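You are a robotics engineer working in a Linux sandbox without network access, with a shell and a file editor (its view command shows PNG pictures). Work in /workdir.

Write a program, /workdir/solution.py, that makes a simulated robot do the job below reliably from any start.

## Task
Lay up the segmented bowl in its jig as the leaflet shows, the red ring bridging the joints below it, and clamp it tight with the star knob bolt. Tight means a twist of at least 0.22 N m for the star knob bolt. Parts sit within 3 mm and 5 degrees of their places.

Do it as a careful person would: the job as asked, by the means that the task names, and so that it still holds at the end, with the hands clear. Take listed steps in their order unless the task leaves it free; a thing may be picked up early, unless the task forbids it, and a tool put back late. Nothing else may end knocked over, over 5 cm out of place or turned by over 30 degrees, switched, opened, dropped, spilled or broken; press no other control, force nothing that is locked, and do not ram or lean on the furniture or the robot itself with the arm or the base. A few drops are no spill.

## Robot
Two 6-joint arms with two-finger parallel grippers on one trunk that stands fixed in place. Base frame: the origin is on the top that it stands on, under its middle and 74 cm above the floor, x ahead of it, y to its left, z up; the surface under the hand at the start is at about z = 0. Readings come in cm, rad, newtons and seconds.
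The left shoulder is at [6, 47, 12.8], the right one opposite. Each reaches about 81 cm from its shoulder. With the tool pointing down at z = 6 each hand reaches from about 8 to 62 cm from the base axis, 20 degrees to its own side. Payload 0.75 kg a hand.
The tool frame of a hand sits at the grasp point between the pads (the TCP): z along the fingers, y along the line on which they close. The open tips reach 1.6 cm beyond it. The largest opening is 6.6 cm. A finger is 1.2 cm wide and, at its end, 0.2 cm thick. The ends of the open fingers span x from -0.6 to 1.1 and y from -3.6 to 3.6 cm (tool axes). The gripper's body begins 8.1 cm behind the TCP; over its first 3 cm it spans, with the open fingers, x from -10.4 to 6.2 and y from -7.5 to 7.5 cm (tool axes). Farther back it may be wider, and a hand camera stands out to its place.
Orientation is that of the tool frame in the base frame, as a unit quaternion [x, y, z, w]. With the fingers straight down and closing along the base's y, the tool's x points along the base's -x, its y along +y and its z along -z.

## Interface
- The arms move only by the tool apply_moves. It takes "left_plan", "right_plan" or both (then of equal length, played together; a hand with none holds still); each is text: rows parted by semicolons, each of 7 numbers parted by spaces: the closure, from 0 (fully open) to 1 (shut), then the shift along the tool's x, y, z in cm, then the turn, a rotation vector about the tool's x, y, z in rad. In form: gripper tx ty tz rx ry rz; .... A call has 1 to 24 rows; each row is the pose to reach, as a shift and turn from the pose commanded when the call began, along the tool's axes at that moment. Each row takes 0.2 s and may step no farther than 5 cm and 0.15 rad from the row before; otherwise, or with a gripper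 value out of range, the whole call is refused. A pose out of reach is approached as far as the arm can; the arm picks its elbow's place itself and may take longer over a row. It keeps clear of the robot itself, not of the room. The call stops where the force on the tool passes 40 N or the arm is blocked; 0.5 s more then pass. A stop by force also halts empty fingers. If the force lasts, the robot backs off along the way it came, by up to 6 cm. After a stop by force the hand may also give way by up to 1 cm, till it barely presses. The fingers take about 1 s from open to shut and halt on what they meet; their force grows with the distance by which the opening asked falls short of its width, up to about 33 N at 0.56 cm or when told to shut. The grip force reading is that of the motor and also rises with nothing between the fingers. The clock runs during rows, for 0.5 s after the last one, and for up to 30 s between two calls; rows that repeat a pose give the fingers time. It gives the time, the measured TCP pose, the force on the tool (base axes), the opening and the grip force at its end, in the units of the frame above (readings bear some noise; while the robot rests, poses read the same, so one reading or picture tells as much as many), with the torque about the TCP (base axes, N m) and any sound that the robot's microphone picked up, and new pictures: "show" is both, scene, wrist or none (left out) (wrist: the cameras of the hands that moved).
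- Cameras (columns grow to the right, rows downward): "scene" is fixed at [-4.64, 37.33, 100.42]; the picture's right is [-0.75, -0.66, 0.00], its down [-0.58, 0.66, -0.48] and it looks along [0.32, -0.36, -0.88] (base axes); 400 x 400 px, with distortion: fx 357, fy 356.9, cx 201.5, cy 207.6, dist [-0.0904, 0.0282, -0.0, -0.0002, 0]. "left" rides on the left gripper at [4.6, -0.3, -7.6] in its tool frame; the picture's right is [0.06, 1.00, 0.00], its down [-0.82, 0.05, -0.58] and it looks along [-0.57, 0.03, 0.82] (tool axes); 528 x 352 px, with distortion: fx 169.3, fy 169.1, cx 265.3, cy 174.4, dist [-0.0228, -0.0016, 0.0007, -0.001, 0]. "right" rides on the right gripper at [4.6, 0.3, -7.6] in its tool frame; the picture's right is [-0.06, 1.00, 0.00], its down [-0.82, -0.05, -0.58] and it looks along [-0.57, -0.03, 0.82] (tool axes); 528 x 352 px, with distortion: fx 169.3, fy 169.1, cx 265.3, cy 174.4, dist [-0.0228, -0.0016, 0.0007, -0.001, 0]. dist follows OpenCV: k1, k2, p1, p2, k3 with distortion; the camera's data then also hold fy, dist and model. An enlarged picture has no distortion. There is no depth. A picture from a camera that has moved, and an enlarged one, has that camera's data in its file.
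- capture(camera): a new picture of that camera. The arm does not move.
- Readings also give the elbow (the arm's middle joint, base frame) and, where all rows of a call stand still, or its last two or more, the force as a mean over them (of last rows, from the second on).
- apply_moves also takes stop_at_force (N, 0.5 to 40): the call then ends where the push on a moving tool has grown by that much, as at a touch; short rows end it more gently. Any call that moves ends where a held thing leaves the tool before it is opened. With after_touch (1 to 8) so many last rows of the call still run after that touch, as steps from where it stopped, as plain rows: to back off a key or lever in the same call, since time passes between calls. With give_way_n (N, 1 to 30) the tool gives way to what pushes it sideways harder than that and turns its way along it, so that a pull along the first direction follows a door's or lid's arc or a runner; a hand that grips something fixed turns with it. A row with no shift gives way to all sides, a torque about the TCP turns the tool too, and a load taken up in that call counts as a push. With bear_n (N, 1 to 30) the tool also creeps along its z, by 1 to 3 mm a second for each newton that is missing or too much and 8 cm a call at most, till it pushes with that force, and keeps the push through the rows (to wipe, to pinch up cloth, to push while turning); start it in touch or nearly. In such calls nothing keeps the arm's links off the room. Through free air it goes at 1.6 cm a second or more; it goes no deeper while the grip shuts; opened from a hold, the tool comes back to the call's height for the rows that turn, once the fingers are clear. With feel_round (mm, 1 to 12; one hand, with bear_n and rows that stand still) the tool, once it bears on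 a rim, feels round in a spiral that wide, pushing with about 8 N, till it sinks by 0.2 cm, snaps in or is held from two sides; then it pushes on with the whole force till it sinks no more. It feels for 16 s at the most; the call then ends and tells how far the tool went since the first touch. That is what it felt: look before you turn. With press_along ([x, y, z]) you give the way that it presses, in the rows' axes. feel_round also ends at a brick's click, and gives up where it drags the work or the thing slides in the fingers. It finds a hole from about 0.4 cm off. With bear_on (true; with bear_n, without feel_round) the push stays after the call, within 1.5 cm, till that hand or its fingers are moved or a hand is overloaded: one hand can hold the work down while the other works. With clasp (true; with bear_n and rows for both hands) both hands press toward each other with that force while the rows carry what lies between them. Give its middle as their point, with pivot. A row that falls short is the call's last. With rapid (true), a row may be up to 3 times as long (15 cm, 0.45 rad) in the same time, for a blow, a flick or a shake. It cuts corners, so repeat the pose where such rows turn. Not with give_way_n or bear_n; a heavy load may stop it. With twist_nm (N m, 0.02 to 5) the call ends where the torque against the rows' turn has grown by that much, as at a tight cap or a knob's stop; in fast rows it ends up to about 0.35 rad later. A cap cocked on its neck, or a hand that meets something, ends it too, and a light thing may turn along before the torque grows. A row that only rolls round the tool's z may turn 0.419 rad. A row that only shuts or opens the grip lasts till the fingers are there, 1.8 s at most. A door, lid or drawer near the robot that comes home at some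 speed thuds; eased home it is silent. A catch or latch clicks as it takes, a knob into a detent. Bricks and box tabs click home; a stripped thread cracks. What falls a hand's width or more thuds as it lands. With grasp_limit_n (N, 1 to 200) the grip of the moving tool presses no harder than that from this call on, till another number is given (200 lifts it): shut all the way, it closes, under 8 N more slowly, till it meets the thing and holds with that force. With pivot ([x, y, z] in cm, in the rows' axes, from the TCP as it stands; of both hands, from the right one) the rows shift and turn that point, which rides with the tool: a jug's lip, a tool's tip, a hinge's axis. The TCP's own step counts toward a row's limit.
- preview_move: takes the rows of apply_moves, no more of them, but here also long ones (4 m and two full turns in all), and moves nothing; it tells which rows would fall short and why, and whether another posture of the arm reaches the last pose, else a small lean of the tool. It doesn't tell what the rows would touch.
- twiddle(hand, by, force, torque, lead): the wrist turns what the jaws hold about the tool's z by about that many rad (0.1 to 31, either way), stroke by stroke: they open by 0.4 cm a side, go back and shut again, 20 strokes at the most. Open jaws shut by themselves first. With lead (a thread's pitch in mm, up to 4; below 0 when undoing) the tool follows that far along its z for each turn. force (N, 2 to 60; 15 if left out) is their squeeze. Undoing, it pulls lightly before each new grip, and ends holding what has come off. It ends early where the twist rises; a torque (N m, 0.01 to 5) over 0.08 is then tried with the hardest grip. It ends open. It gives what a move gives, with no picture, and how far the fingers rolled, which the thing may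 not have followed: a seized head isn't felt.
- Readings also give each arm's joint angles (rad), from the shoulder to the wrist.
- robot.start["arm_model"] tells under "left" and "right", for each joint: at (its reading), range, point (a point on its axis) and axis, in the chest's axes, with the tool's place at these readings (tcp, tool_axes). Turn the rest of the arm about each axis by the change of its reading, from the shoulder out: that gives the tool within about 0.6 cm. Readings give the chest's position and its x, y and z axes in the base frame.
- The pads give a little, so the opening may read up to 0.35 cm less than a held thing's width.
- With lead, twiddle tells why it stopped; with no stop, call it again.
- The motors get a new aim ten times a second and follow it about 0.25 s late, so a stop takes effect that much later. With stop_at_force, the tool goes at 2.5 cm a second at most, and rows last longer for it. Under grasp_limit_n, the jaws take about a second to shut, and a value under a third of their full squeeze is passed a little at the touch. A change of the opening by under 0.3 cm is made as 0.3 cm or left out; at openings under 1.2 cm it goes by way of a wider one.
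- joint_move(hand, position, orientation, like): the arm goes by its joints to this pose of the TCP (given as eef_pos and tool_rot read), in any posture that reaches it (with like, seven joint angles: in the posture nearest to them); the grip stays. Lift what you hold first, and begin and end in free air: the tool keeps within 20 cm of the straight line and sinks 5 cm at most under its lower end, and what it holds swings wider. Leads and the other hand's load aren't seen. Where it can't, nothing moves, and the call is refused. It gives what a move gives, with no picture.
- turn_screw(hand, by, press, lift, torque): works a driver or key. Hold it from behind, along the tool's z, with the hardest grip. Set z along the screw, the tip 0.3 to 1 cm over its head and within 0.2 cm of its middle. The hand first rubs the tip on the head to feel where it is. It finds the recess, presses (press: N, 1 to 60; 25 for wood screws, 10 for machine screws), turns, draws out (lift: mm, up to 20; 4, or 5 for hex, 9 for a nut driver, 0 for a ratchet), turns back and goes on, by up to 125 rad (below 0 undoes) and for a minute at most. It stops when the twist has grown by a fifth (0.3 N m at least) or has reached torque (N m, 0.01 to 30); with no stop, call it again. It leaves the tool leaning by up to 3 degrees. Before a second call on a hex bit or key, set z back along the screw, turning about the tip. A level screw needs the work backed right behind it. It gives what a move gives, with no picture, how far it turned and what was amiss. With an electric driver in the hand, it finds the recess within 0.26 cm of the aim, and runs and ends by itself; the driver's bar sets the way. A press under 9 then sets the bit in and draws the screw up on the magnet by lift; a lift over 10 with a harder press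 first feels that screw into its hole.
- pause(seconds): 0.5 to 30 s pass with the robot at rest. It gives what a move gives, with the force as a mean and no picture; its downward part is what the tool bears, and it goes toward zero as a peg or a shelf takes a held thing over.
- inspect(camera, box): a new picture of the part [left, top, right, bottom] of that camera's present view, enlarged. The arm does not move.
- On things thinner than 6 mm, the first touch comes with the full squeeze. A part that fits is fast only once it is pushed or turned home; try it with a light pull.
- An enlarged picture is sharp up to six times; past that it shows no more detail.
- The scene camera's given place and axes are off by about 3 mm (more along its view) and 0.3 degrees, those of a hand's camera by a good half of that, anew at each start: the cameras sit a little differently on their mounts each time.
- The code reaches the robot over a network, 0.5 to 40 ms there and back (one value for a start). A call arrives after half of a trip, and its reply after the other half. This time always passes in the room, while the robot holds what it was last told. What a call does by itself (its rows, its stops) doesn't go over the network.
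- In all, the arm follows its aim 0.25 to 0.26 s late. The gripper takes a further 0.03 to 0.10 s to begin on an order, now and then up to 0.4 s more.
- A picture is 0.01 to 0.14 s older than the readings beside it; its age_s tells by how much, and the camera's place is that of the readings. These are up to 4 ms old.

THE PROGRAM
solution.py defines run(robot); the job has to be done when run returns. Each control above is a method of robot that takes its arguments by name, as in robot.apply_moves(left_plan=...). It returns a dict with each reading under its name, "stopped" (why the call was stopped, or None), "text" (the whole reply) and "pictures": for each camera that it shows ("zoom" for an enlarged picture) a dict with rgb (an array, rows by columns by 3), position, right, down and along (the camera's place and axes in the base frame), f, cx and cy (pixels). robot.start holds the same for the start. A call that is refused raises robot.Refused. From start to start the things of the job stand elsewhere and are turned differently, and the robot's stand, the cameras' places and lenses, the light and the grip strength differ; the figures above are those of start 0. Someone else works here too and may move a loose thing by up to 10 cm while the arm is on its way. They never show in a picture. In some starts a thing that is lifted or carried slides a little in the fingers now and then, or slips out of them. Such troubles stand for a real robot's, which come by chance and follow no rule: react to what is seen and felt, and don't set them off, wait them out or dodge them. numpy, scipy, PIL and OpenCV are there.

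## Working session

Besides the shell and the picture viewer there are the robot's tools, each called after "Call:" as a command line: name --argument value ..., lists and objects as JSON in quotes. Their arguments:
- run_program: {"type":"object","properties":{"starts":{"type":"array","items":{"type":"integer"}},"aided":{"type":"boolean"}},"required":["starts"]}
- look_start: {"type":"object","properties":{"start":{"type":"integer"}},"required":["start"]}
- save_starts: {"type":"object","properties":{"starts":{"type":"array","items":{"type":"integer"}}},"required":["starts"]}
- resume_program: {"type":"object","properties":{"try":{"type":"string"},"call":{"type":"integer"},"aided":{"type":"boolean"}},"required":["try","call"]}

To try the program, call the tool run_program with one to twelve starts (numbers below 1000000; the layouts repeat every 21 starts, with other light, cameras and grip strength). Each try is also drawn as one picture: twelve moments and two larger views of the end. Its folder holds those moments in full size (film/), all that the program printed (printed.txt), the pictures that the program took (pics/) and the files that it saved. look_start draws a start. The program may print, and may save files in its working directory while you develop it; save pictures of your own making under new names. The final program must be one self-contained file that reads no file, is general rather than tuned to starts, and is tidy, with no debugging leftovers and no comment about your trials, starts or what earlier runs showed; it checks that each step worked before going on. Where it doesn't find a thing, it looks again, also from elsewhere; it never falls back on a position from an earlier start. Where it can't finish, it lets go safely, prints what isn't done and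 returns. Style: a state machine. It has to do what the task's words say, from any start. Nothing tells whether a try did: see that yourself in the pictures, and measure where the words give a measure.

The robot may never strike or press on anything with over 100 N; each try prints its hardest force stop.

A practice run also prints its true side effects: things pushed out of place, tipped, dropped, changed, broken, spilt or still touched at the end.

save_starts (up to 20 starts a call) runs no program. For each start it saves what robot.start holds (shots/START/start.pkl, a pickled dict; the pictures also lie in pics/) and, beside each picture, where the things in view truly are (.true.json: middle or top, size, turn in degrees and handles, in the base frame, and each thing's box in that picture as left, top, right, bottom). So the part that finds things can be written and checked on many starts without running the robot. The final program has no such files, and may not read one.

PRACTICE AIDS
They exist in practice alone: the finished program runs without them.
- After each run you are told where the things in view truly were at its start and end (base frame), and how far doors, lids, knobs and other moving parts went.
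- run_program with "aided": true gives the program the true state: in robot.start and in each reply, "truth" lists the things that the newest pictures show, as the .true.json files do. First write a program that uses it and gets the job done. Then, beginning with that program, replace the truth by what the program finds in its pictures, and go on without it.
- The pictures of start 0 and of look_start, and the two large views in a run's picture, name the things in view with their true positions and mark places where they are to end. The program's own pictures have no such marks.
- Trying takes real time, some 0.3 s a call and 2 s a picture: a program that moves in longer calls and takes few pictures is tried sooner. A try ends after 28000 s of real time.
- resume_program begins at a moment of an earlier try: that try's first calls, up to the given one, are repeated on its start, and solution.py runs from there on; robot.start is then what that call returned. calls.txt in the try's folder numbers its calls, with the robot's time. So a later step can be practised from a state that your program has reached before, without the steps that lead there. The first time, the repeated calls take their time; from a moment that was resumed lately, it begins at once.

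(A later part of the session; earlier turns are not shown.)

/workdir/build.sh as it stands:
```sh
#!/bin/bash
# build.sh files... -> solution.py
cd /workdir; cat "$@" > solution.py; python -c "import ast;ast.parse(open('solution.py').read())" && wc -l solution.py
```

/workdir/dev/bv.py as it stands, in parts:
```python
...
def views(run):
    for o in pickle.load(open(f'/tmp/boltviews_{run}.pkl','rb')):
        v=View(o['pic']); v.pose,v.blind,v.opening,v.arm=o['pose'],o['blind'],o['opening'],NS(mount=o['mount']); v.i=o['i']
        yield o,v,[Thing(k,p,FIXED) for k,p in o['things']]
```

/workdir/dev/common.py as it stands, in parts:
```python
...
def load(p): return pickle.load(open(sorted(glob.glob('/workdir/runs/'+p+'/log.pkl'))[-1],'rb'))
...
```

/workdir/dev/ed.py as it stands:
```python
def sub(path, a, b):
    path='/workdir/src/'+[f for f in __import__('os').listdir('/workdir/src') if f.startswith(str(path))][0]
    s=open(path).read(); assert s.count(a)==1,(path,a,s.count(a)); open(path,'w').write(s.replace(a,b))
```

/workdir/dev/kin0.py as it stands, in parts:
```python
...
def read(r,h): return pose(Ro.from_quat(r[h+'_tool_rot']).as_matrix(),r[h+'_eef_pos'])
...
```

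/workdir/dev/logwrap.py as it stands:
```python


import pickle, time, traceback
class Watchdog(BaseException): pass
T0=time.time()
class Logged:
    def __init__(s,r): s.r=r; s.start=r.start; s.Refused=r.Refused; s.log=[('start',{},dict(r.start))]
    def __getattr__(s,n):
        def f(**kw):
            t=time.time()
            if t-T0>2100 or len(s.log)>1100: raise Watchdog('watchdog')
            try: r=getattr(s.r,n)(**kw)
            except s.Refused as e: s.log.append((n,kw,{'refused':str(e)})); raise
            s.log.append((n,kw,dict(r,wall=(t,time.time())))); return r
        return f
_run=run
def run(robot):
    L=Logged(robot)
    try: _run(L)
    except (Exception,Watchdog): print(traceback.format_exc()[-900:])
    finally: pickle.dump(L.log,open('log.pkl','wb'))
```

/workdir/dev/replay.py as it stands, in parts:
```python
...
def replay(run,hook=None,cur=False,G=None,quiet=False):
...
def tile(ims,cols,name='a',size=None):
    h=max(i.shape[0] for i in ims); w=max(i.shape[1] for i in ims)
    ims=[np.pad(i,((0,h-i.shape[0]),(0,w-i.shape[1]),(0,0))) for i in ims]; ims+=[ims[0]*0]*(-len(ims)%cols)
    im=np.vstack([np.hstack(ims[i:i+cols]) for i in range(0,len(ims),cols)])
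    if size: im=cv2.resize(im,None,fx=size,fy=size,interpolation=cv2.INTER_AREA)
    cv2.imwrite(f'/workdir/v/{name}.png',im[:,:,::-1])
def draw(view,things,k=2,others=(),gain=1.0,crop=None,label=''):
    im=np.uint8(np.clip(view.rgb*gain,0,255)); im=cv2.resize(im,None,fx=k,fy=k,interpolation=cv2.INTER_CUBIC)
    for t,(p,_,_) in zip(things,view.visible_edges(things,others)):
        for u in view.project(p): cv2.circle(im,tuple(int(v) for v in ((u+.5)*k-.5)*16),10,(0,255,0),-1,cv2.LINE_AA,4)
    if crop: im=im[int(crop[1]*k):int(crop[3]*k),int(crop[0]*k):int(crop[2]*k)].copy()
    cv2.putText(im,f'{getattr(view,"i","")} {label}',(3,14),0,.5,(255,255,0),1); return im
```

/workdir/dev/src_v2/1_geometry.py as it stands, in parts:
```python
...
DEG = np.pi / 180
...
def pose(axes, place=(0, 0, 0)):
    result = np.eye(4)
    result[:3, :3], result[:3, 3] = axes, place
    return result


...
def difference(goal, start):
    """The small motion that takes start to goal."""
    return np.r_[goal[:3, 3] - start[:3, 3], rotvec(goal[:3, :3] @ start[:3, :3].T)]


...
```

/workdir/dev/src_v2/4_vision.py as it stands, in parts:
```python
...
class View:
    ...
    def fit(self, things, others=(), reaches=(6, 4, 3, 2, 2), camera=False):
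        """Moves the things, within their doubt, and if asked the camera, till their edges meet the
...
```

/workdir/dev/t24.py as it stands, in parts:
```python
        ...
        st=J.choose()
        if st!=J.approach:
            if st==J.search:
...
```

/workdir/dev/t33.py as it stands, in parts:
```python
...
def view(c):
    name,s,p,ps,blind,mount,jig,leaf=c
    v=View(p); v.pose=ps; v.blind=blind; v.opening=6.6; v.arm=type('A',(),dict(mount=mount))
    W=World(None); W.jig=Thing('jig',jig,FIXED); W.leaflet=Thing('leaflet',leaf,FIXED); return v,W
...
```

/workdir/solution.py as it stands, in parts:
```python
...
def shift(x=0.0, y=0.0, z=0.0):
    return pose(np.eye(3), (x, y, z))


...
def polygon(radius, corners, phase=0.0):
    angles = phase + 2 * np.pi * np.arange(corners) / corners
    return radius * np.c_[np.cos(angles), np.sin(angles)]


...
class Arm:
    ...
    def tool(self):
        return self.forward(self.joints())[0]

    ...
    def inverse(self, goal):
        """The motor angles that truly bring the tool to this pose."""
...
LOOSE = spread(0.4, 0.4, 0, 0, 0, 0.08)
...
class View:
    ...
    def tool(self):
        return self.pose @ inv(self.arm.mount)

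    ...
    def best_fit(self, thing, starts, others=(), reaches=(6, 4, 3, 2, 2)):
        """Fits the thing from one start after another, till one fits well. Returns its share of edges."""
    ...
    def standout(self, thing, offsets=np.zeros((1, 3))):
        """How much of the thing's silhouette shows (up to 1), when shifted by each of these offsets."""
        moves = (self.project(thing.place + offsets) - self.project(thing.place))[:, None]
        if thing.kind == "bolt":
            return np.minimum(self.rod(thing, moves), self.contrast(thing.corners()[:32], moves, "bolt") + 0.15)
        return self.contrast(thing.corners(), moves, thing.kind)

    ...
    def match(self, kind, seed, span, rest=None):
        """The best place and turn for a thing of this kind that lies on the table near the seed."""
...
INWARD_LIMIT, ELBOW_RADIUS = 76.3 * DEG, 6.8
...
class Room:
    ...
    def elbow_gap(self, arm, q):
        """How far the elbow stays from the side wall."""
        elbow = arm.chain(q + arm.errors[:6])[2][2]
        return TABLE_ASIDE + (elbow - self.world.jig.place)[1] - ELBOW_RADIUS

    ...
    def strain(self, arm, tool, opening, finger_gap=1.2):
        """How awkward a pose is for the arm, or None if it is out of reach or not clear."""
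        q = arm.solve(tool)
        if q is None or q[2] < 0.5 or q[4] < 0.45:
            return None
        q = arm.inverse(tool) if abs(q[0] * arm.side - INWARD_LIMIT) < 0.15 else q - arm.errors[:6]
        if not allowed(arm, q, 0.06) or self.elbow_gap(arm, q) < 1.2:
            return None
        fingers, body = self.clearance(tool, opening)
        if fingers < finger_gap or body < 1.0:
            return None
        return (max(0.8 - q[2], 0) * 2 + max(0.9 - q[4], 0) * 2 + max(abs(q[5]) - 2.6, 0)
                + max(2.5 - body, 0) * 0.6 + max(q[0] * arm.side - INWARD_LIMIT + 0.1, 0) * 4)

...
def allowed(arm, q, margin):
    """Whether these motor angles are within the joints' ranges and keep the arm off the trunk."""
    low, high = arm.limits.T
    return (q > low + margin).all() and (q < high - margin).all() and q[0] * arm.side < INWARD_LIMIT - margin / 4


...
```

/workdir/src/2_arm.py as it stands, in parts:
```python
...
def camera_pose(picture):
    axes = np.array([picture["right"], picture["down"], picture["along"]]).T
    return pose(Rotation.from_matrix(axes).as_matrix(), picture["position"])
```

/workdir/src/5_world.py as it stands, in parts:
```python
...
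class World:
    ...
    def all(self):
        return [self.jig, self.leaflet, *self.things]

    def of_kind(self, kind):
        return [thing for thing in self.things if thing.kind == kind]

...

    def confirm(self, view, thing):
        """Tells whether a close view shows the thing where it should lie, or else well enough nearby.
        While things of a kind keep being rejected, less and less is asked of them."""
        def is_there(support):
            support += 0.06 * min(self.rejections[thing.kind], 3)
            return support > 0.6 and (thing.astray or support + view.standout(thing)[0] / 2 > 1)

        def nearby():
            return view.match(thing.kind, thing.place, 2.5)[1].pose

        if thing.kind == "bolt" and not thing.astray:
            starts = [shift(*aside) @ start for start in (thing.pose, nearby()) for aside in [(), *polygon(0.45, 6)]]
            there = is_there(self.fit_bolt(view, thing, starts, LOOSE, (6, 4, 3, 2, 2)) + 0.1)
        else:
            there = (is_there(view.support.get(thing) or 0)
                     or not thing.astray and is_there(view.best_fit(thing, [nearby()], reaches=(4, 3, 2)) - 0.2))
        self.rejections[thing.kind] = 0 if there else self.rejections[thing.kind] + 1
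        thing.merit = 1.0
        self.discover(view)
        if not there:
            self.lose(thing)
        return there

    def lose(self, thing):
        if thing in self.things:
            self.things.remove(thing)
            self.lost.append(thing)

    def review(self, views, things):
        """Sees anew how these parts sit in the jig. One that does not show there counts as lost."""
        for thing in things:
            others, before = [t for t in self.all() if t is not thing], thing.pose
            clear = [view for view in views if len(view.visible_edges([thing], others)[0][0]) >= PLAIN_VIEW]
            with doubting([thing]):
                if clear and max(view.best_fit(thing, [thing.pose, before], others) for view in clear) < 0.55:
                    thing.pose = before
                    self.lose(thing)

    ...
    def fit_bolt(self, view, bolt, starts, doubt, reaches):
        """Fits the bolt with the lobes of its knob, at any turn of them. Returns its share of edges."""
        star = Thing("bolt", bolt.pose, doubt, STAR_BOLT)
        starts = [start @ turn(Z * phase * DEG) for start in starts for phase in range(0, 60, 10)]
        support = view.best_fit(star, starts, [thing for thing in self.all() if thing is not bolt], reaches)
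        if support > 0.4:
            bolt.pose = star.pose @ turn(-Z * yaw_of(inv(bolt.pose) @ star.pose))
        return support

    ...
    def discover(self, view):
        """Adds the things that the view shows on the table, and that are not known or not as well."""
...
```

```bash
cd /workdir/dev; python - <<'E'
from common import *
L=load('032*')
print(L[96][1]); print([k for k in L[96][2]]); print(L[97][2]['text'][:400]); print({k:v for k,v in L[97][2]['pictures']['left'].items() if k!='rgb'})
for run in('032*','031*','030*'):
  L=load(run); out=[]; last=None
  for i in range(1,len(L)):
    n,kw,r=L[i]
    if 'left_eef_pos' in r: last=r
    if n=='capture' and kw['camera']!='scene':
        h=kw['camera']; T=lambda r:pose(Rotation.from_quat(r[h+'_tool_rot']).as_matrix(),r[h+'_eef_pos'])
        mount=inv(T(L[0][2]))@camera_pose(L[0][2]['pictures'][h]); d=difference(camera_pose(r['pictures'][h]),T(last)@mount)
        out.append((round(norm(d[:3]),2),round(norm(d[3:])/DEG,1),i))
  print(sorted(out)[-5:],len(out))
E
```

```text
{'left_plan': '0.00000 -0.30787 0.48482 -1.50846 0.09892 -0.00460 0.04844;0.00000 -0.14002 1.57437 -3.01130 0.20501 -0.02248 0.07867;0.00000 0.28592 2.90981 -3.86285 0.28774 -0.04512 0.09250;0.00000 0.75018 4.16412 -4.26938 0.34754 -0.06743 0.09680;0.00000 1.08109 5.01586 -4.40975 0.38215 -0.08310 0.09690;0.00000 1.25992 5.46868 -4.44945 0.39904 -0.09158 0.09627;0.00000 1.32142 5.62353 -4.45807 0.40460 -0.09451 0.09596'}
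['stopped', 'text', 'time', 'left_eef_pos', 'left_tool_rot', 'left_wrist_force', 'left_wrist_torque', 'left_grip_width', 'left_grip_force', 'left_joint angles', 'left_elbow', 'right_eef_pos', 'right_tool_rot', 'right_wrist_force', 'right_wrist_torque', 'right_grip_width', 'right_grip_force', 'right_joint angles', 'right_elbow', "left joints allow a turn about the tool's z of", 'chest position', 'chest axes', 'pictures', 'wall']
taken
{'position': array([30.7 ,  8.6 , 22.36]), 'right': array([-0.01,  0.95, -0.3 ]), 'down': array([0.88, 0.15, 0.46]), 'along': array([ 0.48, -0.26, -0.84]), 'f': 169.3, 'cx': 265.3, 'cy': 174.4, 'fy': 169.1, 'dist': array([-0.02, -0.  ,  0.  , -0.  ,  0.  ]), 'model': 'radial', 'age_s': 0.032}
[(np.float64(0.17), np.float64(0.2), 253), (np.float64(0.17), np.float64(0.2), 261), (np.float64(0.19), np.float64(0.2), 276), (np.float64(0.2), np.float64(0.1), 269), (np.float64(0.2), np.float64(0.2), 245)] 149
[(np.float64(0.24), np.float64(0.1), 218), (np.float64(0.25), np.float64(0.1), 179), (np.float64(0.25), np.float64(0.1), 561), (np.float64(0.26), np.float64(0.1), 440), (np.float64(0.27), np.float64(0.1), 572)] 168
[(np.float64(0.19), np.float64(0.1), 107), (np.float64(0.19), np.float64(0.1), 293), (np.float64(0.19), np.float64(0.2), 140), (np.float64(0.19), np.float64(0.2), 261), (np.float64(0.21), np.float64(0.2), 116)] 107
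```

```bash
cd /workdir/dev; cat > t72.py <<'E'
from replay import *
G={}; ims=[]
def hook(J,n,i0):
    W=J.world; a=J.arms[0]
    if n=='recover': hook.things=[W.jig,*W.things]; hook.poses=[t.pose.copy() for t in hook.things]; print('err',np.degrees(a.errors[:6]),a.errors[6:]); print('sd',np.sqrt(np.diag(a.doubt))[:6]*57)
    if n=='examine':
        v=J.views[-3]; things=[G['Thing'](t.kind,p,G['FIXED']) for t,p in zip(hook.things,hook.poses)]
        ims.append(draw(v,things,2,gain=1.3)); print('doubt',np.sqrt(np.diag(v.doubt))*[1,1,1,57,57,57])
        for s in(1,2,3):
            v.pose=v.prior; v.doubt=G['spread'](*np.array([.5,.5,.5,.02,.02,.02])*s); sup=v.fit(things,camera=True,reaches=(8,6,4,3,2,2)); print(s,sup[0],G['difference'](v.pose,v.prior)*[1,1,1,57,57,57])
        ims.append(draw(v,things,2,gain=1.3)); raise End
replay('032*',hook,G=G); tile(ims,1,size=.8)
E
timeout 300 python t72.py
```

```text
release: something holds the left arm back
err [ 0.73 -0.24 -0.5  -4.09 -2.85 -1.02] [-0.    0.    0.   -0.   -0.   -0.    0.    0.    0.   -0.02 -0.01 -0.74  0.92 -0.01 -0.    0.    0.09 -0.02  0.08 -0.   -0.   -0.  ]
sd [0.3  0.4  0.59 0.19 0.43 0.36]
doubt [0.12 0.12 0.11 0.21 0.23 0.23]
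1 0.377585575921166 [-0.19  1.09 -0.48  2.39  0.09  0.58]
2 0.3593694514465932 [-0.01  0.71 -2.03  4.77  2.9   3.99]
3 0.827814469593004 [-0.85  1.2  -2.52  3.66  3.23 -0.06]
END 
```

View /workdir/v/a.png

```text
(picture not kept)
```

```bash
cd /workdir/dev; python - <<'E'
from ed import sub
sub(6,'''        if q is None or q[2] < 0.5 or q[4] < 0.45:
            return None
        near_limit = abs(q[0] * arm.side - INWARD_LIMIT) < 0.15 or norm((tool[:3, 3] - arm.shoulder)[:2]) < 26
        q = arm.inverse(tool) if near_limit else q - arm.errors[:6]
        foot_gap = arm.foot_gap(q) if near_limit else 3.0
        if not allowed(arm, q, 0.06) or self.elbow_gap(arm, q) < 1.2 or foot_gap < 0.1:
            return None
''','''        if q is None or q[2] < 0.45 or q[4] < 0.45:
            return None
        near_foot = norm((tool[:3, 3] - arm.shoulder)[:2]) < 26
        near_limit = near_foot or q[2] < 0.8 or abs(q[0] * arm.side - INWARD_LIMIT) < 0.15
        q = arm.inverse(tool) if near_limit else q - arm.errors[:6]
        foot_gap = arm.foot_gap(q) if near_foot else 3.0
        if not allowed(arm, q, 0.06) or q[2] < 0.5 or self.elbow_gap(arm, q) < 1.2 or foot_gap < 0.1:
            return None
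''')
s=open('../src/5_world.py').read()
a=s.index('    def confirm(self, view, thing):'); b=s.index('    def lose(self, thing):')
s=s[:a]+'''    def confirm(self, view, thing):
        """Tells whether a close view shows the thing where it should lie, or else well enough nearby.
        While things of a kind keep being rejected, less and less is asked of them."""
        support, believed = view.support.get(thing) or 0, thing.pose
        if support < 0.9 and not thing.astray:
            nearby = view.match(thing.kind, thing.place, 2.5)[1].pose
            if thing.kind == "bolt":
                starts = [shift(*aside) @ start for start in (believed, nearby) for aside in [(), *polygon(0.45, 6)]]
                support = self.fit_bolt(view, thing, starts, LOOSE, (6, 4, 3, 2, 2)) + 0.1
            elif (better := view.best_fit(thing, [nearby], self.all_but(thing), (4, 3, 2))) > support + 0.03:
                support = max(support, better - 0.2)
            else:
                thing.pose = believed
        support += 0.06 * min(self.rejections[thing.kind], 3)
        there = support > 0.6 and (thing.astray or support + view.standout(thing)[0] / 2 > 1)
        self.rejections[thing.kind] = 0 if there else self.rejections[thing.kind] + 1
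        thing.merit = 1.0
        self.discover(view)
        if not there:
            self.lose(thing)
        return there

'''+s[b:]
s=s.replace('''    def of_kind(self, kind):''','''    def all_but(self, thing):
        return [other for other in self.all() if other is not thing]

    def of_kind(self, kind):''')
s=s.replace("others, before = [t for t in self.all() if t is not thing], thing.pose","others, before = self.all_but(thing), thing.pose")
s=s.replace("[thing for thing in self.all() if thing is not bolt], reaches)","self.all_but(bolt), reaches)")
open('../src/5_world.py','w').write(s)
E
cat > t73.py <<'E'
# replay the first part of 032 with the current sources: does confirm now turn the flipped dark round?
from replay import *
G={}
def hook(J,n,i0):
    if n=='approach': t=J.move.thing; print(J.R.i,t.kind,t.place,round(G['yaw_of'](t.pose)*57.3),J.views[-1].support.get(t),J.views[-1].standout(t),t in J.world.things)
    if J.R.i>85: raise End
src=open('../src/5_world.py').read(); old=open('../runs/032_start45/solution.py').read()
import replay as RP
a=src.index('    def confirm(self, view, thing):'); b=src.index('    def lose(self, thing):'); c=old.index('    def confirm(self, view, thing):'); d=old.index('    def lose(self, thing):')
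import os,shutil; os.makedirs('../runs/900_x',exist_ok=True); open('../runs/900_x/solution.py','w').write(old[:c]+src[a:b]+"    def all_but(self, thing):\n        return [other for other in self.all() if other is not thing]\n\n"+old[d:]); os.system('ln -sf ../032_start45/log.pkl ../runs/900_x/log.pkl')
replay('900_x',hook,G=G); shutil.rmtree('../runs/900_x')
E
(timeout 250 python t24.py 3 15 18 19 13 > /tmp/a.out 2>&1 & timeout 200 python t73.py; wait; cat /tmp/a.out)
```

```text
35 dark [29.01  9.65  1.  ] 164 0.9697776110858929 [0.98] True
50 dark [ 30.34 -40.57   1.  ] -6 1.0 [0.97] True
65 dark [ 28.44 -54.28   1.  ] -12 0.9575117298391878 [0.99] True
82 dark [19.94 37.47  1.  ] -166 0.7167818216567347 [1.] True
83 dark [19.94 37.47  1.  ] -166 0.7167818216567347 [1.] True
approach: something holds the left arm back
examine: something holds the left arm back
END 
3 [31. -6.] 26 dL12 dL12 dR12 dR0 pR0 pR12 pR0 pL12 rL12 rL12 rL12 rR0 rR12 rR0 rL24 [drag0]rR25sl*8,-33>12,-35 [-49]rR24sl*12,-35>13,-35 rR24
15 [32. -7.] 10 dL0 dR0 dR12 dR12 pR0 pL0 pR12 [33]pL24sl*59,21>59,21 pL24*59,21>26,6 pL12 rL0 rR0 rR12 rR0 rR24 rL12 rL12 rR0
18 [32.  2.] 12 dR0 dR12 dL0 dL12 pR0 pL12 pL24 pR12 rR0 rR12 rR12 rL0 rL0 rL12 rR30*56,-24>20,-6 rL0 [-44]rL32sl*18,38>18,39 rL24*18,39>20,12 rL0
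19 [32. -7.] 14 dL0 dL12 dR0*44,-5>32,-24 dR0 dR30*56,-35>32,-24 dR0 pR0 pL12 pL12 pR0 rR0 rR12 rR12 rL0 rL12 rL12 [-25]rL16sl*14,2>14,1 rL24 [33]rR16sl*8,-30>8,-30 rR24
13 [31.  3.] 22 dR0 dL0 dL0 [drag0]dR25sl*8,-27>7,-22 [33]dR40sl*7,-22>7,-22 dR24 pR12 pR12 pL12 pR24 rR0 rR0 rR0 rL12 rL0 rL0 rR12 [25]rL16sl*48,1>44,-2 rR12*44,-2>23,-9 rR12
```

```bash
cd /workdir; ./build.sh src/*.py dev/logwrap.py; wc -l src/*.py solution.py
```

```text
2095 solution.py
   110 src/1_geometry.py
   298 src/2_arm.py
   184 src/3_shapes.py
   303 src/4_vision.py
   335 src/5_world.py
   380 src/6_planner.py
   464 src/7_job.py
  2095 solution.py
  4169 total
```

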